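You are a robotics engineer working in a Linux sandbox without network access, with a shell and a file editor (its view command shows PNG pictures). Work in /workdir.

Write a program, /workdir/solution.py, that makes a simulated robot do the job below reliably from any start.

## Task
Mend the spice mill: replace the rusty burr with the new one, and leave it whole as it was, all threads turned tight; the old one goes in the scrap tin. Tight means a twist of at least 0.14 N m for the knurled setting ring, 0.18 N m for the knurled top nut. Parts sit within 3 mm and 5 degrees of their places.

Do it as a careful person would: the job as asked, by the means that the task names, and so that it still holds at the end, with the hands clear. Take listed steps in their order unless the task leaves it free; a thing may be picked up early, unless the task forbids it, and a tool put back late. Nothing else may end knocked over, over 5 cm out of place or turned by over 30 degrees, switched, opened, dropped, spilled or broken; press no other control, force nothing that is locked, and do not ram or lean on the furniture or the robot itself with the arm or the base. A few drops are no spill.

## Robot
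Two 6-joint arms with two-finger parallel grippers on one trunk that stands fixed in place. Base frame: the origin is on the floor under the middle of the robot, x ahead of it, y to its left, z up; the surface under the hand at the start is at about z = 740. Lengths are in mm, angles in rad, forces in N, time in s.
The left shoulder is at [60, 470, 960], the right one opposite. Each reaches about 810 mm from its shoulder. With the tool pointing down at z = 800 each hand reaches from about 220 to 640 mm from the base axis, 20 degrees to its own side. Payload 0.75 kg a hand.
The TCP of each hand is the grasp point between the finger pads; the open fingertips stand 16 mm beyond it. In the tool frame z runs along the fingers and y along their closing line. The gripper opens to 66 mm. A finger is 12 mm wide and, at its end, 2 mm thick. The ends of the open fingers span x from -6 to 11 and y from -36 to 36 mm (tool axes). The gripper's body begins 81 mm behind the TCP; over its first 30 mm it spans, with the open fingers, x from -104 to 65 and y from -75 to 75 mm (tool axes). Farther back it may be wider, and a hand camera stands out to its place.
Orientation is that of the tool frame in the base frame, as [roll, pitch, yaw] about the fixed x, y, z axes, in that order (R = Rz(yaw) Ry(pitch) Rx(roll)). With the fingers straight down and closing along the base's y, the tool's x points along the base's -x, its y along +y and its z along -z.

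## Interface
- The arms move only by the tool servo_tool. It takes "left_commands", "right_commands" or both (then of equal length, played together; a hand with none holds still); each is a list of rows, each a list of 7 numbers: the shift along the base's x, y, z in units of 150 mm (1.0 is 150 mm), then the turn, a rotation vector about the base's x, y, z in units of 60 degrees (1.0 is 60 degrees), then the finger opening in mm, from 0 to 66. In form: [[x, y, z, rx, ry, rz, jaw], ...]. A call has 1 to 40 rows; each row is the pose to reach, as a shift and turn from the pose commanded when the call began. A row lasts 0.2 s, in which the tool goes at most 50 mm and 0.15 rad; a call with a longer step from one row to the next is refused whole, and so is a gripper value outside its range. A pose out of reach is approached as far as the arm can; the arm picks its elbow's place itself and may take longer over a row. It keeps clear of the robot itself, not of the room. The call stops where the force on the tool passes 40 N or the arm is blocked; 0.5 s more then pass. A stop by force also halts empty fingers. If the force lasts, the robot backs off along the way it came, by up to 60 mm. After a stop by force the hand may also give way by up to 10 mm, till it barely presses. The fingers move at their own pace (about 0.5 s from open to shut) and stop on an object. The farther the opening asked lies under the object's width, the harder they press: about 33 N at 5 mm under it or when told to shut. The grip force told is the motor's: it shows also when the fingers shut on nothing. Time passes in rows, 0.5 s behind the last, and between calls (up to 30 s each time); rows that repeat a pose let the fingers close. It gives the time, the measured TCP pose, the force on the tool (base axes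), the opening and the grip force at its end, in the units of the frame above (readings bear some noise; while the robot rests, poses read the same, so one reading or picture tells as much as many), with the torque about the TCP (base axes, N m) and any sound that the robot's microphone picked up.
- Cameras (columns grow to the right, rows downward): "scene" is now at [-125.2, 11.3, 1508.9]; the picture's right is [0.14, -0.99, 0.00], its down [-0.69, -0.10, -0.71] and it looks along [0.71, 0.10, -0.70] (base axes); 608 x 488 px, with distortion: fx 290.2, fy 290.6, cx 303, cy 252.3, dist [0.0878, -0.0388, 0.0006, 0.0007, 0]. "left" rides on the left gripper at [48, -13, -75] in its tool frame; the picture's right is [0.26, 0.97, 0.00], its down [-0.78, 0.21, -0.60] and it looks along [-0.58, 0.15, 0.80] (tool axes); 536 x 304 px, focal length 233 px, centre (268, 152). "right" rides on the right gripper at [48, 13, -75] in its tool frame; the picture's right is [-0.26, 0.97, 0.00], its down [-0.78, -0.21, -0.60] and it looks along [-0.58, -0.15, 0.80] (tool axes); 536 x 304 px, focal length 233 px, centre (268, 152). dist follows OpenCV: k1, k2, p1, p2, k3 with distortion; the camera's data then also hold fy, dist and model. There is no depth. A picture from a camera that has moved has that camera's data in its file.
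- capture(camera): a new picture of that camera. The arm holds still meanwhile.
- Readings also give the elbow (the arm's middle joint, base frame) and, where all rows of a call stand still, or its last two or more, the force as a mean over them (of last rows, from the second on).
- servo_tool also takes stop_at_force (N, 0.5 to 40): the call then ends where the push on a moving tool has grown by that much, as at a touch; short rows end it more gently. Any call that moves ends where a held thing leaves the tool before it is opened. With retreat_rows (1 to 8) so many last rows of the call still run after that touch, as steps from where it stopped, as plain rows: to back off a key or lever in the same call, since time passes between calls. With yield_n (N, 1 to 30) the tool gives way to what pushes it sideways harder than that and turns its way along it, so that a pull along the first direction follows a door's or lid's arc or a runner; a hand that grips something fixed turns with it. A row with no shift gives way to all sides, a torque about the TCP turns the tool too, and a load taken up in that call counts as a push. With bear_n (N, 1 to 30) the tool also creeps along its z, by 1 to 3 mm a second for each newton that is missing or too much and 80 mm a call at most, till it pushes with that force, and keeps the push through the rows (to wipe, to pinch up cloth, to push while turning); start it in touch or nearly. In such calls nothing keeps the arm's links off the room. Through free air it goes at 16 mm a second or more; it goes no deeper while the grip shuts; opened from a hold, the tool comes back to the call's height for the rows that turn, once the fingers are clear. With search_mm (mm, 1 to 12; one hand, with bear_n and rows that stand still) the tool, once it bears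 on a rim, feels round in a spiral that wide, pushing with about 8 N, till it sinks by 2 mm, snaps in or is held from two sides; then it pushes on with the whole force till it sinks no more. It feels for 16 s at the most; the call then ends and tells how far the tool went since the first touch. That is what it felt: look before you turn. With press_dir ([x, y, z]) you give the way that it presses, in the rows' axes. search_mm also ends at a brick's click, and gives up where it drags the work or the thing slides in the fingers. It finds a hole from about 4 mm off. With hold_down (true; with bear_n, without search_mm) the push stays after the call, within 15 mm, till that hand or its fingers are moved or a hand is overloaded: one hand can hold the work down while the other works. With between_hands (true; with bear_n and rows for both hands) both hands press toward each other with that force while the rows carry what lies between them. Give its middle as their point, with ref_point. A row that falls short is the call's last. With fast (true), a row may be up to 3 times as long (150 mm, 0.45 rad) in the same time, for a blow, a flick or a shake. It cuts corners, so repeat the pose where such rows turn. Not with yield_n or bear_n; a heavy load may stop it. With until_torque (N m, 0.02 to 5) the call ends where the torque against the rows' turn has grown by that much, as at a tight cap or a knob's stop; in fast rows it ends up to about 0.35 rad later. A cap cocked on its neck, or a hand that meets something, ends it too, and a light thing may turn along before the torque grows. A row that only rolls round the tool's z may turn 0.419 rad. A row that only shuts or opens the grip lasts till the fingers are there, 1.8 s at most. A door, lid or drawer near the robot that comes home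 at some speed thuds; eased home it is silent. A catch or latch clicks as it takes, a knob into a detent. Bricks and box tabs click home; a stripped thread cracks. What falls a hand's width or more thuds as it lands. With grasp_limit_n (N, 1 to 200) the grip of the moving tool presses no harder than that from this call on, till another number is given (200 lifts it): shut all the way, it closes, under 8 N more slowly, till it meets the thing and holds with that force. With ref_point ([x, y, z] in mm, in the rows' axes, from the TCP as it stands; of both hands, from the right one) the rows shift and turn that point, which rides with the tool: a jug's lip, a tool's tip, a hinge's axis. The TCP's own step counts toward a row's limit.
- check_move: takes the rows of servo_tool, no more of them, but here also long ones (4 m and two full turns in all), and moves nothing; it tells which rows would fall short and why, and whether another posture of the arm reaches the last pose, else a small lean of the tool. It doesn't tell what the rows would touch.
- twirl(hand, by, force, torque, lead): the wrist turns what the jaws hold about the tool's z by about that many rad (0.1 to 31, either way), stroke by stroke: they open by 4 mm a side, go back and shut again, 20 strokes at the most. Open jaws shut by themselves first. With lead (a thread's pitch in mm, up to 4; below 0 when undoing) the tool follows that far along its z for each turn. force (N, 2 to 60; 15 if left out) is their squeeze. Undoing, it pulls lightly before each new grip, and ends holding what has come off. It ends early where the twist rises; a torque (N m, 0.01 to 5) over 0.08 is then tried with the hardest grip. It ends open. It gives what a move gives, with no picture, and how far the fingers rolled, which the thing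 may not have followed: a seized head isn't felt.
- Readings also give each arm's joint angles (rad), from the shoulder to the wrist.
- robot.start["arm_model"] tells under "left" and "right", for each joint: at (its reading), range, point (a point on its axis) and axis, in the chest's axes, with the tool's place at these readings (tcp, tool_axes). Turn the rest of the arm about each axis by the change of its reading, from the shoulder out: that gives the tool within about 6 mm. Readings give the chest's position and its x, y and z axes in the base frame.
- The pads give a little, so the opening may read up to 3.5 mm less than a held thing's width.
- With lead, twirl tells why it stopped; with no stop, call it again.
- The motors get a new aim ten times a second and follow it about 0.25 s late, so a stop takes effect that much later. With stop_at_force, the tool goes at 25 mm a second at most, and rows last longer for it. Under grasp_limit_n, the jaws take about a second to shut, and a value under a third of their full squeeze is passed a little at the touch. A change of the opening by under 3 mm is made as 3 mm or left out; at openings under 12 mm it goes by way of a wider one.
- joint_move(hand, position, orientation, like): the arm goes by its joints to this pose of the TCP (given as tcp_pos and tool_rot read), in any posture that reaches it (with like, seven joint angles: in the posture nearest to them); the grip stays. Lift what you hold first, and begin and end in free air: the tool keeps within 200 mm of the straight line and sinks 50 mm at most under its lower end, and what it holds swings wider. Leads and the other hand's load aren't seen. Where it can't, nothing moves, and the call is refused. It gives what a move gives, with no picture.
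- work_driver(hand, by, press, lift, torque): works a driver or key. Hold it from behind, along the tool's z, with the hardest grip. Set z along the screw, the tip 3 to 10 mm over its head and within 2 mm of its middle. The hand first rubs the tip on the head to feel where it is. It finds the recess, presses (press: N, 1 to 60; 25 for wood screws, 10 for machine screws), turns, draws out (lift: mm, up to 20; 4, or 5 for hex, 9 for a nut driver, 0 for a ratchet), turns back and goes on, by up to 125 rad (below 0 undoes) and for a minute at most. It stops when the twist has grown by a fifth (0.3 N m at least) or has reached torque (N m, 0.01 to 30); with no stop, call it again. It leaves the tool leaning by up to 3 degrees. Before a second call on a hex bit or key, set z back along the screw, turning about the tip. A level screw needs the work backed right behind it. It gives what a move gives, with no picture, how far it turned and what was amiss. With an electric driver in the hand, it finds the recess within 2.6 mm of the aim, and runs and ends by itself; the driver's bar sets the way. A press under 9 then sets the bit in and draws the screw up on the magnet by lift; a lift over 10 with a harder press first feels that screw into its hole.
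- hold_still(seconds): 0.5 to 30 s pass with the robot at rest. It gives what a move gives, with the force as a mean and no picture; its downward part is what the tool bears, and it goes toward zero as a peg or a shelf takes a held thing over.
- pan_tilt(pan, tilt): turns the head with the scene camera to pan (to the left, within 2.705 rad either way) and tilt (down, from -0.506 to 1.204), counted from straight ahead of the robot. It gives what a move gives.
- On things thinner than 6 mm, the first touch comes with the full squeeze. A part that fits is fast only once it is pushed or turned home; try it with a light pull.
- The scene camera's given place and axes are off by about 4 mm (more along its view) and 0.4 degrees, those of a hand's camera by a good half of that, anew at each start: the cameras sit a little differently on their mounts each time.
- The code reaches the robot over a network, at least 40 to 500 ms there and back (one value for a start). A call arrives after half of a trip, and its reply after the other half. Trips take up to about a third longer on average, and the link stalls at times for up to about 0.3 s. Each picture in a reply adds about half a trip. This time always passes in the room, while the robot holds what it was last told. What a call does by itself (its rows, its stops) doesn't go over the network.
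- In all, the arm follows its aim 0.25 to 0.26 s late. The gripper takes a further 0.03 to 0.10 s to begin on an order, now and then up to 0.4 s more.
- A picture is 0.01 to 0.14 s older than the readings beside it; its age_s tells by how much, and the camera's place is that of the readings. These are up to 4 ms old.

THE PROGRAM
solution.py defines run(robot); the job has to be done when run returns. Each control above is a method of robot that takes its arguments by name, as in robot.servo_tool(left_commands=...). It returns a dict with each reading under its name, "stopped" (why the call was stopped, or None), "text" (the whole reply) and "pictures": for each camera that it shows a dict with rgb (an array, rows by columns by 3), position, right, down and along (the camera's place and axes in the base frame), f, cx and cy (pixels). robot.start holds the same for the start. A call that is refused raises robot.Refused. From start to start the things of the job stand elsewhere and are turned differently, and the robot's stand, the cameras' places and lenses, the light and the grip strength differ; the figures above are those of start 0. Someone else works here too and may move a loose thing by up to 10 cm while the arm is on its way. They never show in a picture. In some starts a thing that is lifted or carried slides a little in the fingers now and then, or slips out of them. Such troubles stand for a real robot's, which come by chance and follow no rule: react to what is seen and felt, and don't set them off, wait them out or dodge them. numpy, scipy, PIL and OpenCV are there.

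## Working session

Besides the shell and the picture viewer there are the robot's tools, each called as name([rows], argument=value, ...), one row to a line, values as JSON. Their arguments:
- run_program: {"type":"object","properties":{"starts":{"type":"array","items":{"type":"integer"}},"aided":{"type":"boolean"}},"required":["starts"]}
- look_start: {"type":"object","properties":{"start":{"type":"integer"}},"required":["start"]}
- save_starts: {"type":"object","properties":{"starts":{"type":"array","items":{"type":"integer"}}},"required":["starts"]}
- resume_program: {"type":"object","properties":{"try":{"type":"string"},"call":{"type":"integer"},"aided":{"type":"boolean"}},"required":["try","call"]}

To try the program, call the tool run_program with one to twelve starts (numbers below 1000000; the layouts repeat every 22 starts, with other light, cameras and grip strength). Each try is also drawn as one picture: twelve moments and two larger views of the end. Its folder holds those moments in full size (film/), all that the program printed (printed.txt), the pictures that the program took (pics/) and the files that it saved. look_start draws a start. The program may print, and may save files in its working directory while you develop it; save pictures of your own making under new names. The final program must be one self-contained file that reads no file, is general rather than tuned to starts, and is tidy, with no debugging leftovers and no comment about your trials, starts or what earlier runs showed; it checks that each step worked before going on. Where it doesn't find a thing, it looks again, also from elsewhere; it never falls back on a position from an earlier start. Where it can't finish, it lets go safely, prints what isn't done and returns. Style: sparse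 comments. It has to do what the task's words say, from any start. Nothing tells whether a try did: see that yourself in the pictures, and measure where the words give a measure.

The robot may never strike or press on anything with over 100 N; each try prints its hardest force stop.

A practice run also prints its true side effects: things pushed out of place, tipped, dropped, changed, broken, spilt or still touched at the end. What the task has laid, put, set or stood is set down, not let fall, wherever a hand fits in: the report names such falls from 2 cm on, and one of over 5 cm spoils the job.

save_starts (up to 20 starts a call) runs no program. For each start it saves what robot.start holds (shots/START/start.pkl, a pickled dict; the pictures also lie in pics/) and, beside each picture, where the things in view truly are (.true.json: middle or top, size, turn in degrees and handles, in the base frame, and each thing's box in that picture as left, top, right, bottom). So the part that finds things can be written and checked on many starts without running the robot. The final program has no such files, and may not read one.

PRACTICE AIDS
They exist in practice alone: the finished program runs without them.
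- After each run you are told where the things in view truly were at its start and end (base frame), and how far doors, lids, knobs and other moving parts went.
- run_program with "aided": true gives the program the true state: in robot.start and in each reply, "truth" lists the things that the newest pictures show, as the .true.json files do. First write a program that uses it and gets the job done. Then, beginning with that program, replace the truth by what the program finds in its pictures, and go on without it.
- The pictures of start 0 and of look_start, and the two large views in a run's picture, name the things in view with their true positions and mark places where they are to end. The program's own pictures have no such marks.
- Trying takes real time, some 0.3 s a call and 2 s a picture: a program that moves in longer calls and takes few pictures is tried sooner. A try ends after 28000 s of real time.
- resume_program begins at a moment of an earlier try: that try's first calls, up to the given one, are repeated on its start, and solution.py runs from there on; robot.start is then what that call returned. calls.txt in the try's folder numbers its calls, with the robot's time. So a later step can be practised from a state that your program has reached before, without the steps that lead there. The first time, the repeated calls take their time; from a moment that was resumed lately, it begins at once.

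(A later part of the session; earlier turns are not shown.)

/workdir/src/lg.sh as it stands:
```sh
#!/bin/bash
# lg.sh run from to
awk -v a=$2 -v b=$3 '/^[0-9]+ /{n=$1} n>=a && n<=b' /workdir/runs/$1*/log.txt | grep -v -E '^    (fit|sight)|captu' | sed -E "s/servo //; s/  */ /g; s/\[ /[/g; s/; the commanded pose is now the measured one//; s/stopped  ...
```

```bash
cd /workdir && ls runs/056_start202 | head -20 && ls runs/056_start202/pics | wc -l && cat runs/056_start202/printed.txt | head -20 && cat lg.sh && tail -5 runs/056_start202/calls.txt | cut -c1-250; cat src/things.py
```

```text
calls.txt
film
film.png
pics
printed.txt
solution.py
310
Trying to fit the top nut: the top nut does not catch its thread.
Trying to fit the top nut: the top nut does not catch its thread.
The mill is mended.
from vision import *

# Heights above the table: the spindle's two steps and its tip, and the floor of the tray and the tin.
FLATS, SHOULDER, TIP, FLOOR = 150, 161, 172, 4


def lathe(*points):
    return 0, points


def tray_shape(length, width, height, taper, material, *extras):
    """An open box; its round corners are left out."""
    x, y = length / 2, width / 2
    walls = [(taper - x, x - taper, taper - y, y - taper, 0, FLOOR), (-x, 3 - x, -y, y, FLOOR, height),
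             (x - 3, x, -y, y, FLOOR, height), (-x, x, -y, 3 - y, FLOOR, height), (-x, x, y - 3, y, FLOOR, height)]
    corners = [(u - 5, u + 5, v - 5, v + 5, 0, height + 1, UNKNOWN) for u in (4 - x, x - 4) for v in (4 - y, y - 4)]
    return Shape(boxes=[(*wall, material) for wall in walls] + corners + list(extras))


def burr_shape(face, neck, cone, base):
    return Shape([lathe((0, 0, BLACK), (5.2, 0, base), (23, 0, cone), (23, 3, cone), (18.9, 12, cone), (12.5, 20, cone),
                        (10.1, 20, neck), (10.1, 34, face), (5.2, 34, BLACK), (5.2, 0, BLACK))])


def ring_shape(side, bore):
    return Shape([lathe((5.4, 0, side), (17.7, 0, side), (17.7, 12, BRASS), (5.4, 12, bore), (5.4, 0, bore))])


def nut_shape(base, side, dome=STEEL):
    return Shape([lathe((0, 0, BLACK), (3.3, 0, base), (13, 0, side), (13, 11.9, dome), (10, 16.5, dome), (6.5, 18, dome),
                        (0, 18.5, dome))])


def crank_shape(face, side, low=0):
    knob = (-80, ((6, low + 4, UNKNOWN), (12, low + 12, UNKNOWN), (12, 31, UNKNOWN), (0, 34, UNKNOWN)))
    return Shape([lathe((0, 0, side), (10.8, 0, side), (10.8, 10.8, face), (6, 10.8, UNKNOWN), (0, 10.8, UNKNOWN)), knob],
                 [(-87, -8, -6.3, 6.3, low, 3.8, face)])


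def body_shape():
    return Shape([lathe((66, 0, GREEN), (66, 5.9, GREEN), (57, 12, GREEN), (43, 22, GREEN), (37, 36, GREEN),
                        (37, 58, GREEN), (42.2, 65, GREEN), (42.2, 68.3, GREEN), (32.2, 73, GREEN), (32.2, 87.2, GREEN),
                        (31.2, 88.3, GREEN), (27.5, 88.3, STEEL), (24.7, 88.3, BLACK), (24.7, 70, BLACK),
                        (5, 70, UNKNOWN), (5, SHOULDER, UNKNOWN), (3, SHOULDER, UNKNOWN), (3, TIP, UNKNOWN),
                        (0, TIP, UNKNOWN))], [(-13, 13, -70, -36, 14, 34, UNKNOWN)])


def hopper_shape():
    bowl = lathe((33, 7, CREAM), (33, 0, CREAM), (37.7, 0, CREAM), (39.8, 16, CREAM), (46.3, 28, CREAM),
                 (50.5, 38, CREAM), (51.3, 53.2, GREEN), (52, 54.5, GREEN), (51, 56, GREEN), (49.5, 54.4, CREAM),
                 (45, 36, CREAM), (33, 16, CREAM), (26.6, 9.6, CREAM), (26.6, 7, CREAM), (33, 7, CREAM))
    boss = lathe((0, 43, GREEN), (11.7, 43, GREEN), (11.7, 56, GREEN), (6, 56, UNKNOWN), (0, 56, UNKNOWN))
    return Shape([bowl, boss], [(9, 49, -6.4, 6.4, 44, 55, GREEN), (-49, -9, -6.4, 6.4, 44, 55, GREEN)])


@dataclass(eq=False)
class Thing:
    name: str
    shape: Shape
    height: float
    radius: float
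    period: float = 0       # the turn after which it looks the same; 0 if it is round
    middle: float = 0       # x of its middle, from its axis
    inside: np.ndarray = 0  # half the length and width of its floor
    fitted: Shape = None    # its looks on the mill, where bright metal mirrors other things
    seat: float = 0         # height of its foot on the mill
    bore: float = 0         # height of its bore's mouth above its foot
    grip: float = 0         # height of the TCP above its foot
    width: float = 0        # between the fingers
    berth: float = 0        # room that the hand needs between it and the rest of the mill
    lean: float = 0
    pitch: float = 0
    thread: float = 0
    torque: float = 0
    patch: tuple = None     # its main material, and the radius and area that this covers when seen from afar
    waist: tuple = None     # where a leaning hand can pinch it, in its shape's frame
    grain: tuple = None     # the spots and stripes on top, where its outline does not tell how it lies
    steady: float = 0.5     # the tilt from which it still settles as it lies
    tipped: float = 0       # how far it lies from upright, about its y
    at: np.ndarray = None   # the pose of its shape when it lies so
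    family: list = None     # the same part in each way that it can lie, upright first


def lying(part, tipped, spin=0.0, steady=0.15, **changes):
    """Adds a way in which the part can lie."""
    at = pose(R=rot((0, tipped, 0)) @ rot((0, 0, spin)))
    low, high = (extreme(apply(at, part.shape.corners), 0) for extreme in (np.min, np.max))
    part.family.append(replace(part, height=high[2] - low[2], middle=0, grip=65, period=2 * np.pi * (tipped < np.pi),
                               tipped=tipped, steady=steady, at=moved(at, *-(low + high)[:2] / 2, -low[2]), **changes))


def burr(name, shape, patch):
    return Thing(name, shape, 34, 23, seat=70, grip=39, width=19.5, berth=150, lean=0.2, patch=patch, waist=(0, 0, 28),
                 steady=0.92)


MILL = Thing('mill', body_shape(), 179.5, 66, 2 * np.pi)
TRAY = Thing('tray', tray_shape(100, 100, 12, 3, TAN), 34, 70, np.pi / 2, inside=np.array([47, 47]))
TIN = Thing('scrap tin', tray_shape(120, 110, 30, 1, RED, (-36, 36, -55.3, -55, 4, 27, CREAM)), 34, 80, 2 * np.pi,
            inside=np.array([57, 52]))
OLD_BURR = burr('rusty burr', burr_shape(RUST, RUST, RUST, RUST), (RUST, 23, 700))
NEW_BURR = burr('new burr', burr_shape(STEEL, WOOD, UNKNOWN, UNKNOWN), (STEEL, 23, 350))
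HOPPER = Thing('hopper', hopper_shape(), 56, 52, np.pi, seat=82, bore=43, grip=50, width=22.6, berth=160,
               patch=(CREAM, 68, 4000), waist=(0, 0, 46))
RING = Thing('setting ring', ring_shape(RUST, BLACK), 12, 18, fitted=ring_shape(BRASS, UNKNOWN), seat=138, grip=19,
             width=34.7, berth=180, pitch=1.5, thread=5, torque=0.14, patch=(BRASS, 18, 500), waist=(0, 0, 7), steady=0.9)
CRANK = Thing('crank', crank_shape(SLATE, BLACK), 34, 52, 2 * np.pi, middle=-40, seat=150, grip=18.5, width=22, berth=180,
              patch=(BLACK, 52, 600), waist=(0, 0, 7))
NUT = Thing('top nut', nut_shape(RUST, RUST), 18.5, 13, fitted=nut_shape(STEEL, STEEL), seat=161, grip=18.5, width=24.6,
            berth=210, pitch=1, thread=6.3, torque=0.18, patch=(STEEL, 13, 250), waist=(0, 0, 7), steady=0.75,
            grain=(0.45, 0.02))
HANDOVER, PARKING = Thing('room for handing over a burr', Shape(), 0, 35), Thing('room for the hopper', Shape(), 0, 52)
DROOPING_CRANK = crank_shape(UNKNOWN, UNKNOWN, low=-16)
ON_TOP = HOPPER, RING, CRANK, NUT

for each in MILL, TRAY, TIN, HANDOVER, PARKING, OLD_BURR, NEW_BURR, *ON_TOP:
    each.family, each.at = [each], HERE
lying(OLD_BURR, 1.94)
lying(NEW_BURR, 1.94, shape=burr_shape(RUST, STEEL, STEEL, RUST))
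lying(HOPPER, 1.24, steady=0.55, waist=(0, 50, 46))
lying(HOPPER, np.pi, waist=(0, 33, 7), width=12)
lying(RING, np.pi / 2, shape=ring_shape(BRASS, BLACK))
for each in -1, 1:
    lying(CRANK, 1.4, each * np.pi / 2, shape=crank_shape(BLACK, BLACK), waist=(-80, 0, 22))
lying(CRANK, 2.88, shape=crank_shape(BLACK, BLACK), waist=(-80, 0, 22))
lying(NUT, np.pi / 2, shape=nut_shape(RUST, STEEL), grain=(0.7, 0.045))
lying(NUT, np.pi, shape=nut_shape(STEEL, RUST, RUST), grain=(1.6, 0.011))cat: lg.sh: No such file or directory
```

View /workdir/runs/056_start202/film.png

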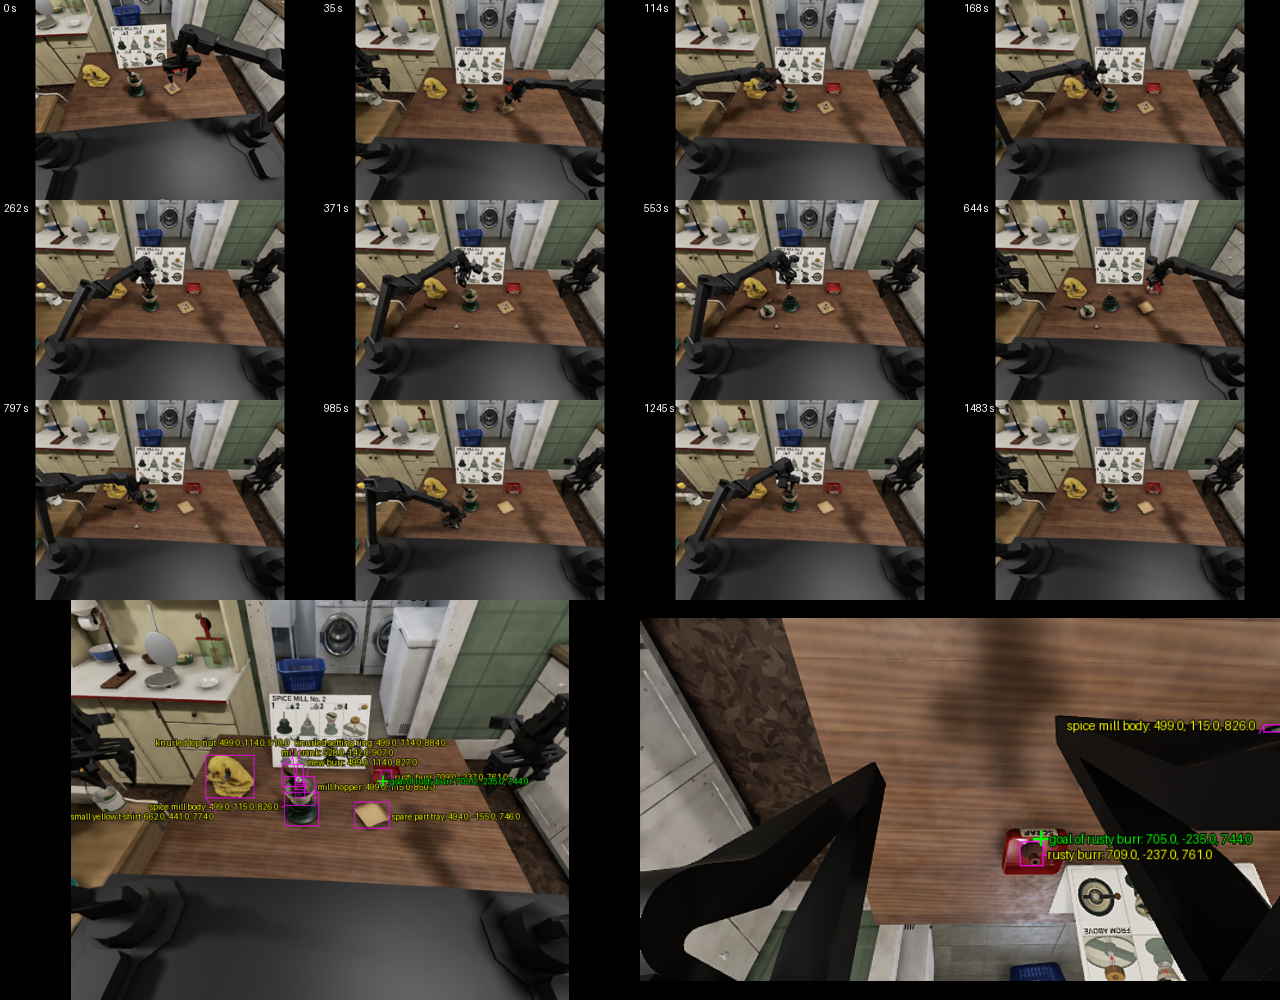

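```bash
cd /workdir && ls src; cat src/lg.sh; grep -n "" runs/056_start202/calls.txt | sed -n '500,700p' | cut -c1-170 | head -150
```

```text
_a1.py
_c1.py
_c2.py
_c3.py
_c4.py
_c5.py
_ds.py
_e.py
_e1.py
_e2.py
_e3.py
_e4.py
_e5.py
_end.py
_lab.py
_m1.py
_m2.py
_m3.py
_m4.py
_mv.py
_n1.py
_n2.py
_n3.py
_p.py
_q1.py
_q10.py
_q2.py
_q3.py
_q4.py
_q5.py
_q6.py
_q7.py
_q8.py
_q9.py
_r.py
_s1.py
_s2.py
_s3.py
_s4.py
_sag.py
_slips.py
_smoke.py
_t1.py
_t10.py
_t2.py
_t3.py
_t4.py
_t5.py
_t6.py
_t7.py
_t8.py
_t9.py
_u.py
_v.py
_v2.py
_w1.py
_w2.py
_w3.py
_w4.py
_w5.py
_w6.py
_y1.py
_y2.py
_y3.py
_y4.py
_y5.py
_y6.py
_y7.py
_z1.py
arm.py
bench.py
build.py
devkit.py
devtail.py
exp1.py
exp2.py
geometry.py
job.py
lab1.py
lab2.py
lg.sh
p041.py
replay.py
sub.py
test_scene.py
things.py
vf.py
vision.py
vp.py
#!/bin/bash
# lg.sh run from to
awk -v a=$2 -v b=$3 '/^[0-9]+ /{n=$1} n>=a && n<=b' /workdir/runs/$1*/log.txt | grep -v -E '^    (fit|sight)|captu' | sed -E "s/servo //; s/  */ /g; s/\[ /[/g; s/; the commanded pose is now the measured one//; s/stopped in row ([0-9]+) \((left|right) hand\)/STOP\1/; s/the (left|right) tool went since the first touch/went/; s/\{'bear_n[^}]*\}/SEARCH/; s/\{'until_torque[^}]*\}/UT/; s/joint . 0 \{'hand': '[a-z]*'\}/anchor/; s/ tilt 0.0//; s/stops so far[^N]*N//; s/it sank and bears again, or is held from two sides/sank/" | grep -v -E "^ (File|~|step\[|self\.|return|arm\.|raise|r = |if )|Traceback|\^\^|run_path" | cut -c1-${4:-190}
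500:500 857.3 s servo_tool
501:501 859.1 s servo_tool
502:502 863.6 s servo_tool
503:503 864.9 s servo_tool
504:504 866.1 s servo_tool
505:505 870.0 s servo_tool
506:506 870.2 s capture
507:507 872.6 s servo_tool
508:508 874.4 s servo_tool
509:509 880.5 s servo_tool
510:510 881.8 s servo_tool
511:511 883.0 s servo_tool
512:512 886.7 s servo_tool
513:513 886.9 s capture
514:514 889.2 s servo_tool
515:515 890.5 s servo_tool
516:516 894.1 s servo_tool
517:517 895.0 s joint_move
518:518 896.0 s servo_tool
519:519 897.3 s servo_tool
520:520 898.2 s servo_tool
521:521 899.0 s servo_tool
522:522 899.9 s servo_tool
523:523 900.9 s servo_tool
524:524 902.2 s servo_tool
525:525 903.5 s servo_tool
526:526 906.3 s servo_tool
527:527 906.5 s capture
528:528 909.1 s servo_tool
529:529 910.1 s servo_tool
530:530 910.3 s capture
531:531 917.6 s servo_tool
532:532 919.3 s servo_tool
533:533 919.5 s capture
534:534 921.7 s servo_tool
535:535 923.4 s servo_tool
536:536 923.6 s capture
537:537 925.8 s servo_tool
538:538 926.0 s capture
539:539 928.0 s servo_tool
540:540 929.5 s servo_tool
541:541 930.8 s servo_tool
542:542 931.8 s servo_tool
543:543 932.9 s servo_tool
544:544 934.2 s servo_tool
545:545 936.5 s servo_tool
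546:546 939.0 s servo_tool
547:547 939.1 s capture
548:548 941.3 s servo_tool
549:549 942.6 s servo_tool
550:550 943.9 s servo_tool
551:551 945.2 s servo_tool
552:552 946.8 s servo_tool
553:553 948.3 s servo_tool
554:554 949.6 s servo_tool
555:555 950.9 s servo_tool
556:556 952.2 s servo_tool
557:557 954.3 s servo_tool
558:558 956.0 s servo_tool
559:559 956.1 s capture
560:560 958.7 s servo_tool
561:561 959.8 s servo_tool
562:562 960.0 s capture
563:563 967.4 s servo_tool
564:564 969.1 s servo_tool
565:565 969.2 s capture
566:566 970.8 s servo_tool
567:567 972.5 s servo_tool
568:568 974.6 s servo_tool
569:569 974.7 s capture
570:570 976.8 s servo_tool
571:571 976.9 s capture
572:572 979.1 s servo_tool
573:573 980.4 s servo_tool
574:574 981.7 s servo_tool
575:575 982.8 s servo_tool
576:576 984.5 s servo_tool
577:577 986.8 s servo_tool
578:578 990.3 s servo_tool
579:579 990.5 s capture
580:580 992.3 s servo_tool
581:581 993.6 s servo_tool
582:582 994.9 s servo_tool
583:583 996.6 s servo_tool
584:584 997.9 s servo_tool
585:585 1002.4 s servo_tool
586:586 1003.7 s servo_tool
587:587 1007.3 s servo_tool
588:588 1008.6 s servo_tool
589:589 1009.7 s servo_tool
590:590 1011.0 s servo_tool
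591:591 1027.8 s servo_tool
592:592 1028.7 s joint_move
593:593 1029.8 s servo_tool
594:594 1031.1 s servo_tool
595:595 1035.5 s servo_tool
596:596 1036.8 s servo_tool
597:597 1040.5 s servo_tool
598:598 1042.0 s servo_tool
599:599 1043.3 s servo_tool
600:600 1044.5 s servo_tool
601:601 1061.4 s servo_tool
602:602 1062.3 s joint_move
603:603 1063.4 s servo_tool
604:604 1064.7 s servo_tool
605:605 1066.0 s servo_tool
606:606 1067.0 s servo_tool
607:607 1068.1 s servo_tool
608:608 1068.3 s capture
609:609 1072.0 s servo_tool
610:610 1074.4 s servo_tool
611:611 1074.6 s capture
612:612 1076.9 s servo_tool
613:613 1078.0 s servo_tool
614:614 1079.3 s servo_tool
615:615 1080.5 s servo_tool
616:616 1082.0 s servo_tool
617:617 1082.2 s capture
618:618 1083.2 s servo_tool
619:619 1085.1 s servo_tool
620:620 1086.0 s joint_move
621:621 1086.8 s servo_tool
622:622 1087.7 s joint_move
623:623 1089.4 s servo_tool
624:624 1089.6 s capture
625:625 1091.6 s servo_tool
626:626 1091.8 s capture
627:627 1094.0 s servo_tool
628:628 1095.3 s servo_tool
629:629 1096.6 s servo_tool
630:630 1097.8 s servo_tool
631:631 1099.0 s servo_tool
632:632 1100.8 s servo_tool
633:633 1103.0 s servo_tool
634:634 1106.3 s servo_tool
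635:635 1106.5 s capture
636:636 1108.2 s servo_tool
637:637 1109.9 s servo_tool
638:638 1111.2 s servo_tool
639:639 1115.8 s servo_tool
640:640 1117.0 s servo_tool
641:641 1120.8 s servo_tool
642:642 1122.1 s servo_tool
643:643 1123.4 s servo_tool
644:644 1124.6 s servo_tool
645:645 1141.5 s servo_tool
646:646 1142.4 s joint_move
647:647 1143.5 s servo_tool
648:648 1144.8 s servo_tool
649:649 1149.2 s servo_tool
```

```bash
cd /workdir && cat src/arm.py
```

```text
from things import *

DOWN = np.diag([-1.0, 1, -1])
OPEN, SLACK, FINGERTIP, TRANSIT = 66, 19, 16, TABLE + 202
ROW_UNITS = np.r_[[150] * 3, [np.pi / 3] * 3]
JOINTS, STRAIGHT = [0, 1, 3, 4, 5, 6], 0.27  # the joints in use; the elbow's angle when it is all but straight
FINGER = np.array([(10.5, 0, 15.5), (10.5, 2, 15.5), (-2, 0, 16), (25, 60, -42), (23, 18, -33), (-30, 1, -80),
                   (-30, 60, -80), (22, 1, -60)])

# Boxes round the fingers, their links and the hand's body, as lower and upper corners in the tool's frame.
HAND = np.array([[(-6, -30, -33), (14, 30, 16)], [(-30, -85, -81), (25, 85, -33)], [(-104, -75, -260), (65, 75, -81)]])

# How far each joint trails its aim: by weight, by sliding friction, and before it breaks loose.
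SAG = np.array([0, -0.0225, -0.012, 0.003, 0.0045, 0])
DRAG = np.array([0.0035, 0.0135, 0.008, 0.001, 0.0015, 0.005])
STICK = np.array([0.009, 0.020, 0.014, 0.006, 0.007, 0.012])
TRIMS = [3], [4], [3, 4], [3, 4, 5], [0, 3, 4], [1, 3, 4], [2, 3, 4], [0, 1, 3, 4, 5], [0, 2, 3, 4, 5], list(range(6))

# Unknown errors of the readings: the arm's base, its joints' zeros, the camera's mount, the flex under load.
ERROR_SPREAD = np.r_[[4] * 3, [0.008] * 3, [0.04] * 6, [3] * 3, [0.005] * 3, [0.015] * 2]
ERROR_DRIFT = np.r_[[0.5] * 3, [0.001] * 3, [0.001] * 6, [0.03] * 3, [0.0001] * 3, [0.001] * 2]


class Link:
    """Passes calls to the robot and keeps the arms' readings up to date."""

    def __init__(self, robot):
        self.robot, self.last, self.arms = robot, robot.start, []

    def call(self, name, **arguments):
        try:
            reply = getattr(self.robot, name)(**arguments)
        except self.robot.Refused as refusal:
            raise Trouble(f'the robot refused a call ({refusal})') from refusal
        if 'left_tcp_pos' in reply:
            self.last = reply
            for arm in self.arms:
                arm.update()
        return reply

    def capture(self, camera):
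        return Picture(self.call('capture', camera=camera)['pictures'][camera])


class Arm:
    """One arm: its chain, the errors of its readings, and moves that allow for its soft joints."""

    def __init__(self, link, side):
        self.link, self.side = link, side
        model, chest = link.robot.start['arm_model'][side], np.array(link.last['chest position'])
        self.home, self.limits, self.axes = (np.array(model[key])[JOINTS] for key in ('at', 'range', 'axis'))
        self.points, self.end = np.array(model['point'])[JOINTS] + chest, framed(model['tcp'] + chest, model['tool_axes'])
        self.signs = np.r_[[1] * 5, -np.sign(self.axes[5] @ self.end[:3, 2])]  # a positive roll undoes a thread
        self.home, self.axes = self.home * self.signs, unit(self.axes) * self.signs[:, None]
        self.jaw, self.held, self.grip, self.width, self.lean, self.spin = OPEN, None, None, 0.0, 0.0, 0.0
        self.forget()
        self.update()
        self.aim = self.aim_for(self.q)
        self.mount = inv(self.read) @ Picture(link.robot.start['pictures'][side]).camera
        link.arms.append(self)

    def forget(self):
        self.errors, self.doubt = 0 * ERROR_SPREAD, np.diag(ERROR_SPREAD ** 2)

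    def reading(self, name):
        return np.array(self.link.last[f'{self.side}_{name}'])

    def update(self):
        roll, pitch, yaw = self.reading('tool_rot')
        self.read = pose(self.reading('tcp_pos'), rot((0, 0, yaw)) @ rot((0, pitch, 0)) @ rot((roll, 0, 0)))
        self.q = self.solve(self.read, self.reading('joint angles')[JOINTS] * self.signs, stay=3e3)

    def chain(self, q):
        """The nominal tool pose, and each joint's axis and a point on it."""
        T, axes, points = np.eye(4), [], []
        for axis, point, angle in zip(self.axes, self.points, q - self.home):
            axes.append(T[:3, :3] @ axis)
            points.append(apply(T, point))
            R = rot(axis * angle)
            T = T @ pose(point - R @ point, R)
        return T @ self.end, np.array(axes), np.array(points)

    def nominal(self, q):
        return self.chain(q)[0]

    def solve(self, goal, q, stay=0.01):
        scale, start = np.array([1, 1, 1, 200, 200, 200]), q
        for _ in range(30):
            T, axes, points = self.chain(q)
            J = np.c_[np.cross(axes, T[:3, 3] - points), axes] * scale
            stiffness, pull = J @ J.T + (stay + 30) * np.eye(6), J @ (gap(T, goal) * scale) + stay * (start - q)
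            if q[2] <= STRAIGHT and np.linalg.solve(stiffness, pull)[2] < 0:
                stiffness[2, 2] = 1e12
            step = np.linalg.solve(stiffness, pull)
            q = q + step * 0.3 / max(abs(step).max(), 0.3)
            q[2] = max(q[2], STRAIGHT)
            if abs(step).max() < 1e-5:
                break
        return q

    def levers(self, q):
        """Level distances of the wrist from the shoulder and the elbow, in half metres."""
        T, _, points = self.chain(q)
        return norm((apply(T, (0, 0, -200)) - points[1:3])[:, :2], axis=1) / 500

    def offsets(self, q, errors):
        return errors[6:12] + np.r_[0, errors[18:] * (self.levers(q) - (1, 0.5)), 0, 0, 0]

    def forward(self, q, errors=None):
        errors = self.errors if errors is None else errors
        return twist(errors[:6]) @ self.nominal(q + self.offsets(q, errors))

    def inverse(self, goal, q):
        for _ in range(2):
            offsets = self.offsets(q, self.errors)
            q = self.solve(inv(twist(self.errors[:6])) @ goal, q + offsets) - offsets
        return q

    @property
    def tool(self):
        return self.forward(self.q)

    @property
    def lens(self):
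        return self.mount @ twist(self.errors[12:18])

    def camera(self, q, errors):
        return self.forward(q, errors) @ self.mount @ twist(errors[12:18])

    def learn_height(self, tip, z):
        """Takes in that the tool's point tip is now at this height."""
        J = jacobian(lambda errors: apply(self.forward(self.q, errors), tip), self.errors)[2]
        gain = self.doubt @ J / (J @ self.doubt @ J + 0.3 ** 2)
        self.errors = self.errors + gain * (z - apply(self.tool, tip)[2])
        self.doubt = self.doubt - np.outer(gain, J @ self.doubt)

    def bearing(self, point):
        return np.arctan2(point[1] - self.points[0, 1], point[0] - self.points[0, 0])

    def distance(self, points):
        return norm((points - self.points[0])[..., :2], axis=-1)

    def roll_of(self, T):
        R = T[:3, :3] @ DOWN
        return wrap(np.arctan2(R[1, 0] - R[0, 1], R[0, 0] + R[1, 1]) - self.bearing(T[:3, 3]))

    def reach(self, goal):
        """Joint angles for the tool's pose, or None. A nearly straight wrist would make its other two joints swing."""
        q = self.inverse(goal, np.array([self.bearing(goal[:3, 3]) * self.axes[0, 2], 0.4, 1.3, 0, 1.4, self.roll_of(goal)]))
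        spare = np.minimum(q - self.limits[:, 0], self.limits[:, 1] - q).min()
        if norm(gap(self.forward(q), goal)[:3]) < 0.5 and spare > 0.04 and q[2] > STRAIGHT + 0.18 and q[4] > 0.35:
            return q

    def stance(self, point, lean=0.0, roll=0.0, tip=(0, 0, 0), level=False):
        """Joint angles that put the tool's point tip there, leaning outward as nearly as asked as the arm allows.

        If level, the tool leans about its closing line, so that both fingers stay at one height.
        """
        heading, roll = self.bearing(point) + level * roll, np.clip(roll, -2.9, 2.9) * (not level)
        for change in sorted(np.arange(20, -12, -1) * 0.05, key=abs):
            R = rot((0, 0, heading)) @ rot((0, -lean - change, 0)) @ rot((0, 0, roll)) @ DOWN
            q = self.reach(pose(point - R @ tip, R))
            if q is not None:
                return q
        raise Trouble(f'the {self.side} arm does not reach {np.round(point)}')

    def lean_of(self, q):
        return np.arccos(np.clip(-self.forward(q)[2, 2], -1, 1))

    def raised(self, q, dz):
        return self.inverse(moved(self.forward(q), dz=dz), q)

    def look(self):
        pic = self.link.capture(self.side)
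        pic.q = self.solve(pic.camera @ inv(self.mount), self.q, stay=3e3)
        pic.camera = self.camera(pic.q, self.errors)
        finger = FINGER + (0, self.reading('opening') / 2 + 0.8 * bool(self.held), 0)
        for side in (1, -1):
            pic.hide(apply(inv(self.lens), finger * (1, side, 1)))
        return pic

    def load(self, q):
        return np.array([1, 0.15 + 0.85 * self.levers(q)[0], 1, 1, 1, 1])

    def aim_for(self, q, way=0):
        return q + (SAG + way * DRAG) * self.load(q)

    def anchor(self):
        """A joint move on the spot, after which the commanded pose is known exactly."""
        self.aim = self.aim_for(self.q)
        T = self.nominal(self.aim)
        angles = np.array([np.arctan2(T[2, 1], T[2, 2]), -np.arcsin(T[2, 0]), yaw_of(T)])
        self.link.call('joint_move', hand=self.side, position=T[:3, 3].tolist(), orientation=angles.tolist(),
                       like=self.reading('joint angles').tolist())

    def rows_between(self, last, aim):
        way, bend = gap(self.nominal(last), self.nominal(aim)), abs(aim - last)[:5].max()
        if norm(way[:3]) < 48 and norm(way[3:]) < (0.145 if bend else 0.39) and bend < 0.2:
            return [aim]
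        return self.rows_between(last, (last + aim) / 2) + self.rows_between((last + aim) / 2, aim)

    def send(self, aims, jaw=None, **options):
        """Sends joint aims as rows and then sets the fingers; tells whether none of the options' stops came."""
        steps = [(row, self.jaw) for pair in zip([self.aim] + aims, aims) for row in self.rows_between(*pair)]
        if jaw not in (None, self.jaw):
            steps.append((aims[-1], jaw))
        while steps:
            now, steps, origin = steps[:40], steps[40:], self.nominal(self.aim)
            rows = [(gap(origin, self.nominal(aim)) / ROW_UNITS).tolist() + [float(width)] for aim, width in now]
            reply = self.link.call('servo_tool', **{f'{self.side}_commands': rows}, **options)
            (self.aim, self.jaw), stop = now[-1], reply['stopped']
            if stop or 'bear_n' in options or 'out of reach' in reply['text']:
                self.anchor()
            if self.has_dropped():
                raise Trouble(f'the {self.held.name} left the fingers')
            if stop and not options:
                raise Trouble(f'the {self.side} arm was stopped ({stop})')
            if stop:
                return False
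        return True

    def has_dropped(self):
        return self.held and self.reading('opening') < self.width - 7

    def relax(self, jaw=None):
        """Takes the strain off the joints, then sets the fingers."""
        self.send([self.aim_for(self.q)], jaw)

    def hold(self, thing, place, lean):
        self.held, self.grip, self.width, self.lean = thing, inv(self.tool) @ place, self.reading('opening'), lean
        self.grip[1, 3], self.spin = 0, self.roll_of(self.tool)

    def let_go(self):
        self.held = None
        self.relax(min(OPEN, self.reading('opening') + SLACK))

    def roll(self, angle, step=0.38, **options):
        self.spin = angle
        angles = np.linspace(self.aim[5], angle, int(abs(angle - self.aim[5]) / step) + 2)[1:]
        return self.send([np.r_[self.aim[:5], angle] for angle in angles], **options)

    def go(self, goal, speed=160, jaw=None):
        """Moves in a straight line, each joint aimed beyond by its sag and its friction."""
        ends = np.array([self.q, goal])
        start, end = (self.forward(np.r_[q[:5], 0]) for q in ends)
        way, spin = gap(start, end), goal[5] - self.q[5]
        count = int(max(norm(way[:3]) / (speed * 0.2), (norm(way[3:]) + abs(spin)) / 0.13)) + 1
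        path, aims, plain = [self.q], [], np.r_[self.q[:5], 0]
        for share in np.linspace(0, 1, count + 1)[1:]:
            plain = self.inverse(pose(start[:3, 3] + way[:3] * share, rot(way[3:] * share) @ start[:3, :3]), plain)
            path.append(plain + np.r_[[0] * 5, ends[0, 5] + spin * share])
            aims.append(self.aim_for(path[-1], np.clip((path[-1] - path[-2]) / 0.002, -1, 1)))
        self.send(aims + aims[-1:], jaw)

    def meets(self, goal, speed=25):
        """Goes down to the goal; tells whether something holds the tool back."""
        self.go(goal, speed)
        lag, force = self.tool[2, 3] - self.forward(goal)[2, 3], self.reading('ft_force')[2]
        return force > 12 or (lag > 0.5 and lag + force > 9)

    def lower(self, goal, depth):
        """Goes to the goal and on down in small steps, till something bears the tool."""
        return any(self.meets(self.raised(goal, -dz)) for dz in np.arange(0, depth, 3.5))

    def press(self):
        self.lower(self.raised(self.q, -4), 8)

    def overhead(self, q, level):
        """The stance above q, as like it as can be, in which the fingers and their load stay above the level."""
        T = self.forward(q)
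        rise = level + (self.held.grip if self.held else FINGERTIP) - T[2, 3]
        if rise < 4:
            return q
        T = moved(T, dz=rise)
        plain = self.stance(T[:3, 3], 0, self.roll_of(T))
        turn = gap(T, self.forward(plain))[3:]
        stances = (self.reach(turned(T, share * turn, T[:3, 3])) for share in np.arange(0, 1, 0.1))
        return next((above for above in stances if above is not None), plain)

    def rise(self, level=TRANSIT):
        above = self.overhead(self.q, level)
        if above is not self.q:
            self.go(above)

    def travel(self, goal, level=TRANSIT, jaw=None):
        """Goes up to the level, across, and down to the goal."""
        self.rise(level)
        above = self.overhead(goal, level)
        if abs(above[5] - self.q[5]) > 1.5 and not self.held:
            self.roll(above[5])
        self.go(above, 200, jaw)
        if above is not goal:
            self.go(goal, 120)

    def settle(self, goal, tip=(0, 0, 0), across=1.0, along=1.5):
        """Brings the tool's point tip to its place, moving as few of the sticky big joints as will do."""
        target, scale = self.forward(goal) @ pose(tip), 1 / np.array([across, across, along, 0.015, 0.015, 0.025])

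        def miss(q):
            return gap(self.forward(q) @ pose(tip), target) * scale

        extra = np.zeros(6)
        for patience in 1, 1, 1.2, 1.5, 2, 2.5:
            left = miss(self.q)
            if abs(left).max() < patience:
                break
            J = -jacobian(miss, self.q)
            for joints in TRIMS:
                step = np.zeros(6)
                step[joints] = np.linalg.lstsq(J[:, joints], left, rcond=None)[0]
                if abs(left - J @ step).max() < 0.8:
                    break
            wanted, sense = goal if len(joints) == 6 else self.q + step, np.sign(step)
            aim = self.aim_for(wanted, sense) + extra
            kick = sense * np.maximum((STICK - DRAG) * self.load(self.q) - abs(step), 0)
            self.send([aim + kick, aim, aim])
            extra += abs(sense) * 0.35 * np.clip(wanted - self.q, -0.008, 0.008)


class Survey:
    """Sights of one thing at rest, from which its place and the errors of the arm's readings are fitted together."""

    def __init__(self, arm, place, drift, swing):
        self.arm, self.origin, self.sights, self.misfit = arm, place, [], 0
        self.x = self.prior = np.r_[arm.errors, np.zeros(6)]
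        spread = np.diag([drift, drift, 0.3, 0.001, 0.001, swing]) ** 2
        self.doubt = block_diag(arm.doubt + np.diag(ERROR_DRIFT ** 2), spread)
        self.root = np.linalg.cholesky(inv(self.doubt)).T

    @property
    def place(self):
        return self.origin @ twist(self.x[-6:])

    def seen(self, q, x):
        return inv(self.arm.camera(q, x[:-6])) @ self.origin @ twist(x[-6:])

    def expect(self, q):
        """The thing's pose in the camera's frame, and the covariance of its twist."""
        T = self.seen(q, self.x)
        J = jacobian(lambda x: untwist(inv(T) @ self.seen(q, x)), self.x)
        return T, J @ self.doubt @ J.T + self.wobble(T)

    @staticmethod
    def wobble(T):
        shift = block_diag(T[:3, :3].T, T[:3, :3].T)
        shift[:3, 3:] = -T[:3, :3].T @ np.cross(np.eye(3), T[:3, 3])
        return shift @ np.diag(np.r_[[0.5] * 3, [0.0025] * 3] ** 2) @ shift.T + np.diag([0] * 5 + [0.02 ** 2])

    def add(self, q, fit):
        """Takes the sight in, unless it contradicts what is known."""
        weight = np.linalg.cholesky(inv(inv(fit.info + 1e-4 * np.eye(6)) + self.wobble(fit.pose))).T
        sights, x = self.sights + [(q, inv(fit.pose), weight)], self.x

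        def misses(x):
            out = [weight @ untwist(back @ self.seen(q, x)) for q, back, weight in sights]
            return np.concatenate(out + [self.root @ (x - self.prior)])

        for _ in range(3):
            J = jacobian(misses, x)
            x = x - np.linalg.solve(J.T @ J, J.T @ misses(x))
        misfit = np.sum(misses(x) ** 2)
        if misfit > self.misfit + 100:
            return False
        self.sights, self.x, self.doubt, self.misfit = sights, x, inv(J.T @ J), misfit
        self.arm.errors, self.arm.doubt = x[:-6], self.doubt[:-6, :-6]
        return True
```

```bash
cd /workdir && cat src/vp.py; cat src/devtail.py; cat src/devkit.py | head -150; ls runs/056_start202/pics | grep png | tr '\n' ' '
```

```text
from vf import *
run=glob.glob('/workdir/runs/%s*'%sys.argv[1])[0]
ims=[]
for n in map(int,sys.argv[2:]):
    p=load_pic(run,n)
    ims.append(label(np.ascontiguousarray(show(p.rgb,S=2)[::-1,::-1][:, 200:880] if p.size[0]==536 else show(p.rgb,S=2)[300:908,270:950]),str(n)))
grid(ims,min(3,len(ims)))
# ---------------- dev tail ----------------
import pickle, time, io, traceback, os, sys
np.set_printoptions(precision=2, suppress=True, linewidth=200)
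RESUME = None
LOUD = ('PRINT', 'FOUND', 'ERROR')
_print = print
STOP = None
THINGS = {t.name: t for t in list(globals().values()) if isinstance(t, Thing)}
def nm(t): return t.name + '*' * t.family.index(t)
TRUE = {'mill': 'spice mill body', 'tray': 'spare part tray', 'scrap tin': 'scrap tin', 'rusty burr': 'rusty burr', 'new burr': 'new burr',
        'hopper': 'mill hopper', 'setting ring': 'knurled setting ring', 'crank': 'mill crank', 'top nut': 'knurled top nut'}
class D:
    n = 0; truth = {}; fits = []; log = None; job = None; t0 = time.time(); depth = 0
def say(*a):
    line = ' '.join(map(str, ('#%d %.0fs' % (D.n, D.job.link.last['time'] if D.job else 0), *a)))
    print(line, file=D.out, flush=True); print('  *', line, file=D.log)
    if any(k in line for k in LOUD): _print(line[:200])
def tr(thing):
    t = D.truth.get(TRUE.get(thing.name))
    if not t: return ''
    n, t = t
    c = t.get('centre') or t.get('top')
    return 'TRUE#%d %s foot %s yaw %s tilt %s' % (n, c[:2], t.get('foot_top_z', [0])[0], t['yaw'], t.get('tilt'))
def fmt(T): return '[%.1f %.1f %.1f] yaw %.1f tilt %.1f' % (*T[:3, 3], np.degrees(yaw_of(T)), np.degrees(tilt_of(T)))
CLASSES = {c.__name__: c for c in list(globals().values()) if isinstance(c, type) and c.__module__ == Thing.__module__}
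class P(pickle.Pickler):
    def persistent_id(s, o):
        if isinstance(o, Thing): return ('thing', o.name, o.family.index(o))
        if isinstance(o, type) and o.__name__ in CLASSES and CLASSES[o.__name__] is o: return ('class', o.__name__)
        if o is getattr(D, 'robot', D): return ('robot', '')
class U(pickle.Unpickler):
    def persistent_load(s, k): return {'thing': k[0] == 'thing' and THINGS[k[1]].family[k[2]], 'class': CLASSES.get(k[1]), 'robot': getattr(D, 'robot', None)}[k[0]]
def snap(tag):
    last = D.job.link.last
    D.job.link.last = {k: v for k, v in last.items() if k != 'pictures'}
    for a in D.job.link.arms: getattr(a, 'reply', {}).pop('pictures', None)
    done, D.job.done = D.job.done, [i for i, s in enumerate(D.job.steps()) if s in D.job.done]
    with open('snap_%04d_%s.pkl' % (D.n, tag), 'wb') as f: P(f).dump((D.n, D.job))
    D.job.done = done
    D.job.link.last = last
def wrap_method(cls, name, after=None, before=None):
    if not hasattr(cls, name): return
    inner = getattr(cls, name)
    def outer(self, *a, **k):
        if before: before(self, *a, **k)
        r = inner(self, *a, **k)
        if after: after(self, r, *a, **k)
        return r
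    setattr(cls, name, outer)
def after_call(self, r, name, **kw):
    D.n += 1
    for t in r.get('truth', []) if name == 'capture' else []: D.truth[t['name']] = (D.n, t)
    L = self.last
    rows = kw.get('left_commands') or kw.get('right_commands') or []
    side = 'right' if 'right_commands' in kw or kw.get('hand') == 'right' or kw.get('camera') == 'right' else 'left'
    arm = [a for a in self.arms if a.side == side]
    opts = {k: v for k, v in kw.items() if 'commands' not in k and k not in ('position', 'orientation', 'like')}
    extra = [l for l in r['text'].split('\n') if l and name != 'capture' and not any(l.startswith(k) for k in ('time', 'left_', 'right_', 'chest', 'head pan', 'left joints allow', 'right joints allow'))]
    if arm:
        a = arm[0]
        print(D.n, '%.1f' % L['time'], name[:5], side[0], len(rows), opts or '', 'p', a.tool[:3, 3].round(1), 'j6 %.2f' % a.q[5], 'F', a.reading('ft_force'), 'Tz', a.reading('torque')[2], 'o', a.reading('opening'), *extra, file=D.log, flush=True)
    for l in extra:
        if any(k in l.lower() for k in ('sound', 'left the tool', 'thud', 'crack', 'blocked', 'force on', 'reach')): say('>', l[:200])
wrap_method(Link, 'call', after_call)
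def after_look(self, pic): pic.n = D.n
wrap_method(Arm, 'look', after_look)
_refine = refine
def after_scene(self, r, thing): say('scene', thing.name, fmt(self.places[thing]), tr(thing))
wrap_method(Bench, 'scene_search', after_scene)
wrap_method(Bench, 'search', lambda self, r, thing: say('FOUND search', nm(self.as_it_lies(thing)), fmt(self.places[self.as_it_lies(thing)]), tr(thing)))
def yaws():
    y = lambda k: D.truth.get(TRUE[k], (0, {'yaw': np.nan}))[1]['yaw']
    return 'rel ' + ' '.join('%s %.0f' % (k[-5:], (y(k) - y('mill') + 180) % 360 - 180) for k in ('hopper', 'setting ring', 'crank', 'top nut') if THINGS[k] in D.job.mounted)
wrap_method(Bench, 'locate', lambda self, r, arm, thing, *a, **k: say('located', thing.name, fmt(self.places[thing]), tr(thing), yaws() if thing is MILL else ''))
_best = best_fit
def best_fit(pic, model, T, spread, radius, swing, others=(), *a, **k):
    t0 = time.process_time(); fit = _best(pic, model, T, spread, radius, swing, others, *a, **k)
    D.fits.append((D.n, pic.camera, None if not fit else (fit.pose, fit.likeness), [(s.bands, s.boxes, at) for s, at in model], [(s.bands, s.boxes, at) for s, at in others]))
    print('    fit', 'r %.0f swing %.2f cpu %.1f' % (radius, swing, time.process_time() - t0), fit and ('like %.2f score %.2f' % (fit.likeness, fit.score), fmt(pic.camera @ fit.pose)), file=D.log, flush=True)
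    D.fit = fit
    return fit
def after_sight(self, r, survey, thing, pic):
    if survey.arm.held and r: say('held sight', thing.name, 'like %.2f' % D.fit.likeness, fmt(survey.place))
    if not r: say('NOT sighted', thing.name, D.fit and 'like %.2f' % D.fit.likeness)
    print('    sight', r, 'misfit %.1f' % survey.misfit, file=D.log)
wrap_method(Bench, 'sight', after_sight)
def before_grip(self, arm, pic, *a, **k):
    D.grip = arm.grip.copy(); tones, pic.tones = pic.tones, None
    self.pic = pic; snap('grip'); del self.pic; pic.tones = tones
wrap_method(Bench, 'check_grip', lambda self, r, arm, *a, **k: say('grip', arm.held and arm.held.name, 'shift', arm.grip[:3, 3] - D.grip[:3, 3], 'turn', np.degrees(gap(D.grip, arm.grip)[3:]), 'now', fmt(arm.tool @ arm.grip), arm.held and tr(arm.held)), before_grip)
wrap_method(Bench, 'measure', lambda self, r, part, *a, **k: say('measure', part.name, 'like %.2f height %.1f' % tuple(r), tr(part)))
wrap_method(Job, 'set_down', None, lambda self, arm, place, roll: say('spot', arm.held.name, fmt(place)))
wrap_method(Bench, 'inspect', lambda self, r: say('inspected', fmt(self.places[MILL]), ' '.join('%s %.1f' % (p.name, np.degrees(yaw_of(T))) for p, T in self.mounted.items() if p.period), 'match %.2f' % D.match, tr(MILL), yaws()))
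class CV:
    def __getattr__(s, k): return getattr(_cv2, k)
    def minMaxLoc(s, m): r = _cv2.minMaxLoc(m); D.match = r[1]; return r
_cv2, cv2 = cv2, CV()
wrap_method(Bench, 'recognise', lambda self, r, thing, place: say('recognise', '%.2f' % r[0], nm(r[2]), 'hint', place[:2, 3].round(), fmt(r[1]), tr(thing)))
wrap_method(Job, 'carry', None, lambda self, arm, thing, *r: say('FOUND shift', arm.side, nm(thing), 'take', r[0][:3, 3].round(), r[0][:3, 2], 'side %.2f' % r[0][2, 1], 'put', r[1][:3, 3].round(), r[1][:3, 2], 'tilt %.0f' % np.degrees(tilt_of(r[1] @ inv(r[0]) @ self.places[thing] @ thing.at))))
wrap_method(Job, 'shut_on', lambda self, r, arm, part, place, goal: print('    shut miss', gap(arm.tool, arm.forward(goal))[:3], file=D.log))
wrap_method(Job, 'slide_down', lambda self, r, part: say('slid down', part.name, 'height error %.1f' % (self.height(self.left) - part.seat - part.thread), 'F', self.left.reading('ft_force')))
wrap_method(Job, 'feel', lambda self, r: say('feel', r, 'height %.1f' % self.height(self.left)), lambda self: say('blocked at %.1f' % self.height(self.left)))
wrap_method(Job, 'screw_down', lambda self, r, part: say('screwed', part.name, 'left %.1f' % (self.mounted[part][2, 3] - part.seat)))
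wrap_method(Job, 'find', lambda self, r, part: part in self.mounted and say('FOUND', part.name, 'on mill', tr(part)), None)
def print(*a, **k):
    if k or not D.job: return _print(*a, **k)
    say('PRINT', *a)
    if sys.exc_info()[0]: traceback.print_exc(file=D.log)
    if len(D.job.link.last) and 'Trying' in a[0]: snap('fail%02d' % D.step)
wrap_method(Job, 'tighten', lambda self, r, *a: say('tighten', self.left.held.name, r > self.left.held.torque + 0.04, a, '%.3f' % r))
wrap_method(Job, 'comes_loose', lambda self, r, *a: say('loose', r))
def before_learn(self, tip, z): D.e = self.errors.copy(); say('touch', self.side, 'error %.1f' % (apply(self.tool, tip)[2] - z), 'F', self.reading('ft_force'), 'lag %.1f' % (self.tool[2, 3] - self.forward(self.aim - SAG * self.load(self.q))[2, 3]))
wrap_method(Arm, 'learn_height', lambda self, r, tip, z: say('   mount', self.errors[12:15], 'was', D.e[12:15]), before_learn)
D.moves = []
def before_send(self, aims, *a, **k): D.before = (self.q.copy(), self.aim.copy(), SAG)
def after_send(self, r, aims, jaw=None, **k):
    D.moves.append(dict(n=D.n, side=self.side, q0=D.before[0], aim0=D.before[1], sag=D.before[2], aims=np.array(aims), q=self.q.copy(), load=self.load(self.q), by=sys._getframe(2).f_code.co_name,
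                        free=sys._getframe(2).f_locals.get('free'), qr=self.reading('joint angles')[JOINTS] * self.signs, read=self.read, t=self.link.last['time'], text=self.link.last['text'], held=self.held and self.held.name, opts=k, F=self.reading('ft_force'), jaw=jaw))
wrap_method(Arm, 'send', after_send, before_send)
_attempt = Job.attempt
def attempt(self, step, name):
    if D.refail: step, D.refail = (self.recover,), False
    if step in self.steps():
        D.step = i = list(self.steps()).index(step)
        if STOP is not None and i >= STOP: raise SystemExit
        snap('step%02d' % i)
        say('== step', i, name, 'wall %.0f' % (time.time() - D.t0))
    return _attempt(self, step, name)
Job.attempt = attempt
def run(robot):
    D.robot, D.log, D.out, D.refail = robot, open('log.txt', 'w'), open('out.txt', 'w'), False
    try:
        if RESUME:
            D.n, D.job = U(open(RESUME, 'rb')).load(); D.step = int(RESUME[-6:-4]); D.refail = 'fail' in RESUME
            D.job.lost = [e[1] if isinstance(e, tuple) else e for e in D.job.lost]
            D.job.done = {s for i, s in enumerate(D.job.steps()) if i in D.job.done}
        else:
            D.job = Job(robot)
        D.job.work()
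    except SystemExit:
        pass
    except Exception:
        traceback.print_exc(file=D.out); say('ERROR', traceback.format_exc().strip().split('\n')[-1])
    say('end, wall %.0f' % (time.time() - D.t0))
    pickle.dump(D.fits, open('fits.pkl', 'wb')); pickle.dump(D.moves, open('moves.pkl', 'wb'))
DROP = 0      # mean path (mm) near the mill before a practice drop
DROP_ONLY = None
_send = Arm.send
def send(self, aims, jaw=None, **k):
    job, part = D.job, self.held
    if DROP and part and not k and jaw is None and self.lean is not None and not job.is_on_thread(part):
        key = (part.name, D.step >= 9)
        if not hasattr(job, 'dropped'): job.dropped, job.rng = set(), np.random.default_rng(int(job.places[MILL][0, 3] * 1000))
        if key not in job.dropped and (DROP_ONLY is None or part.name in DROP_ONLY):
            last = self.forward(self.aim) @ self.grip
            for i, aim in enumerate(aims):
                T = self.forward(aim) @ self.grip
                d, last = norm(T[:3, 3] - last[:3, 3]), T
                if apart(T, job.places[MILL]) < 70 and job.rng.random() < 1 - np.exp(-d / DROP):
                    job.dropped.add(key)
                    _send(self, aims[:i + 1])
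                    T = self.tool @ self.grip
                    say('FOUND lab drop', part.name, 'off %.0f height %.0f' % (apart(T, job.places[MILL]), T[2, 3] - TABLE))
                    self.held = None
                    _send(self, [self.aim], self.width + 8); _send(self, [self.aim] * 3)
                    self.held = part
                    return _send(self, [self.aim], 0) and _send(self, aims[i:])
    return _send(self, aims, jaw, **k)
Arm.send = send
wrap_method(Job, 'feel_for', lambda self, r, part, h: say('FOUND felt', part.name, r, tr(part)))
WALL = 1e9
_call = Link.call
def call(self, *a, **k):
    if time.time() - D.t0 > WALL: say('ERROR out of wall time'); raise SystemExit
    return _call(self, *a, **k)
Link.call = call
import sys,glob,json,pickle,time
sys.path.insert(0,'/workdir/src')
from things import *
np.set_printoptions(precision=2,suppress=True,linewidth=180)
def show(rgb,ptsets=(),S=3,g=0.7):
    im=cv2.resize((255*(rgb[...,::-1]/255.)**g).astype(np.uint8),None,fx=S,fy=S,interpolation=cv2.INTER_CUBIC)
    cols=[(0,255,0),(255,0,255),(255,255,0),(0,0,255),(0,255,255),(255,128,0)]
    for i,P in enumerate(ptsets):
        for u in P:
            if np.all(np.abs(u)<5000): cv2.circle(im,(int((u[0]+.5)*S),int((u[1]+.5)*S)),1,cols[i%6],-1)
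    return im
def crop(pic,ptsets,centre,half=100,S=4,g=0.7,flip=True):
    im=show(pic.rgb,ptsets,S,g); im=np.pad(im,((half*S,half*S),(half*S,half*S),(0,0)))
    c=(np.clip(centre,0,pic.size-1).astype(int)+half)*S
    im=im[c[1]-half*S:c[1]+half*S,c[0]-half*S:c[0]+half*S]
    return np.ascontiguousarray(im[::-1,::-1] if flip else im)
def grid(ims,cols,out='/workdir/tmp/m.png'):
    ims=list(ims); h=max(i.shape[0] for i in ims); w=max(i.shape[1] for i in ims)
    ims=[np.pad(i,((0,h-i.shape[0]),(0,w-i.shape[1]),(0,0))) for i in ims]
    while len(ims)%cols: ims.append(ims[0]*0)
    cv2.imwrite(out,np.vstack([np.hstack(ims[i:i+cols]) for i in range(0,len(ims),cols)]))
def label(im,t):
    im=np.ascontiguousarray(im); cv2.putText(im,t,(4,14),0,0.5,(0,0,0),3); cv2.putText(im,t,(4,14),0,0.5,(0,255,255)); return im
def truth0(s):
    T={}
    for c in ['scene','left','right']:
        for th in json.load(open(f'/workdir/shots/{s%22}/pics/000_{c}.true.json'))['things']: T[th['name']]=th
    return T
000_left.png 000_right.png 000_scene.png 007_scene.png 009_scene.png 012_scene.png 015_scene.png 018_right.png 021_right.png 024_right.png 027_right.png 030_right.png 034_right.png 037_right.png 039_right.png 043_right.png 046_right.png 059_left.png 062_left.png 064_left.png 067_left.png 070_left.png 074_left.png 077_left.png 079_left.png 080_scene.png 081_scene.png 092_left.png 095_left.png 099_left.png 102_left.png 106_left.png 110_left.png 116_left.png 125_left.png 133_left.png 142_left.png 152_left.png 160_left.png 168_left.png 179_left.png 187_scene.png 190_left.png 196_left.png 201_left.png 204_left.png 208_left.png 213_left.png 220_scene.png 223_left.png 229_left.png 234_left.png 237_left.png 240_left.png 246_left.png 253_left.png 264_left.png 275_left.png 285_scene.png 288_left.png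 294_left.png 298_left.png 301_left.png 305_left.png 310_left.png 316_scene.png 319_left.png 324_left.png 328_left.png 331_left.png 335_left.png 339_left.png 347_scene.png 350_left.png 356_left.png 360_scene.png 363_right.png 365_right.png 368_right.png 370_right.png 383_right.png 388_right.png 391_right.png 395_right.png 397_right.png 399_right.png 408_scene.png 411_right.png 416_right.png 420_left.png 423_left.png 426_left.png 429_left.png 432_left.png 439_left.png 459_left.png 462_left.png 465_left.png 468_left.png 470_left.png 481_left.png 496_left.png 499_left.png 502_left.png 505_left.png 508_left.png 512_left.png 516_left.png 518_left.png 528_left.png 545_left.png 552_left.png 560_left.png 574_left.png 577_left.png 580_left.png 583_left.png 585_left.png 595_left.png 607_left.png 610_left.png 613_left.png 617_left.png 619_left.png 628_left.png 658_scene.png 661_left.png 667_left.png 674_left.png 676_left.png 685_left.png 713_scene.png 716_left.png 722_left.png 729_left.png 731_left.png 742_left.png 756_left.png 763_left.png 771_left.png 778_left.png 786_left.png 793_left.png 804_left.png 818_left.png 821_left.png 825_left.png 828_left.png 831_left.png 834_left.png 839_left.png 855_left.png 876_left.png 879_left.png 882_left.png 
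```

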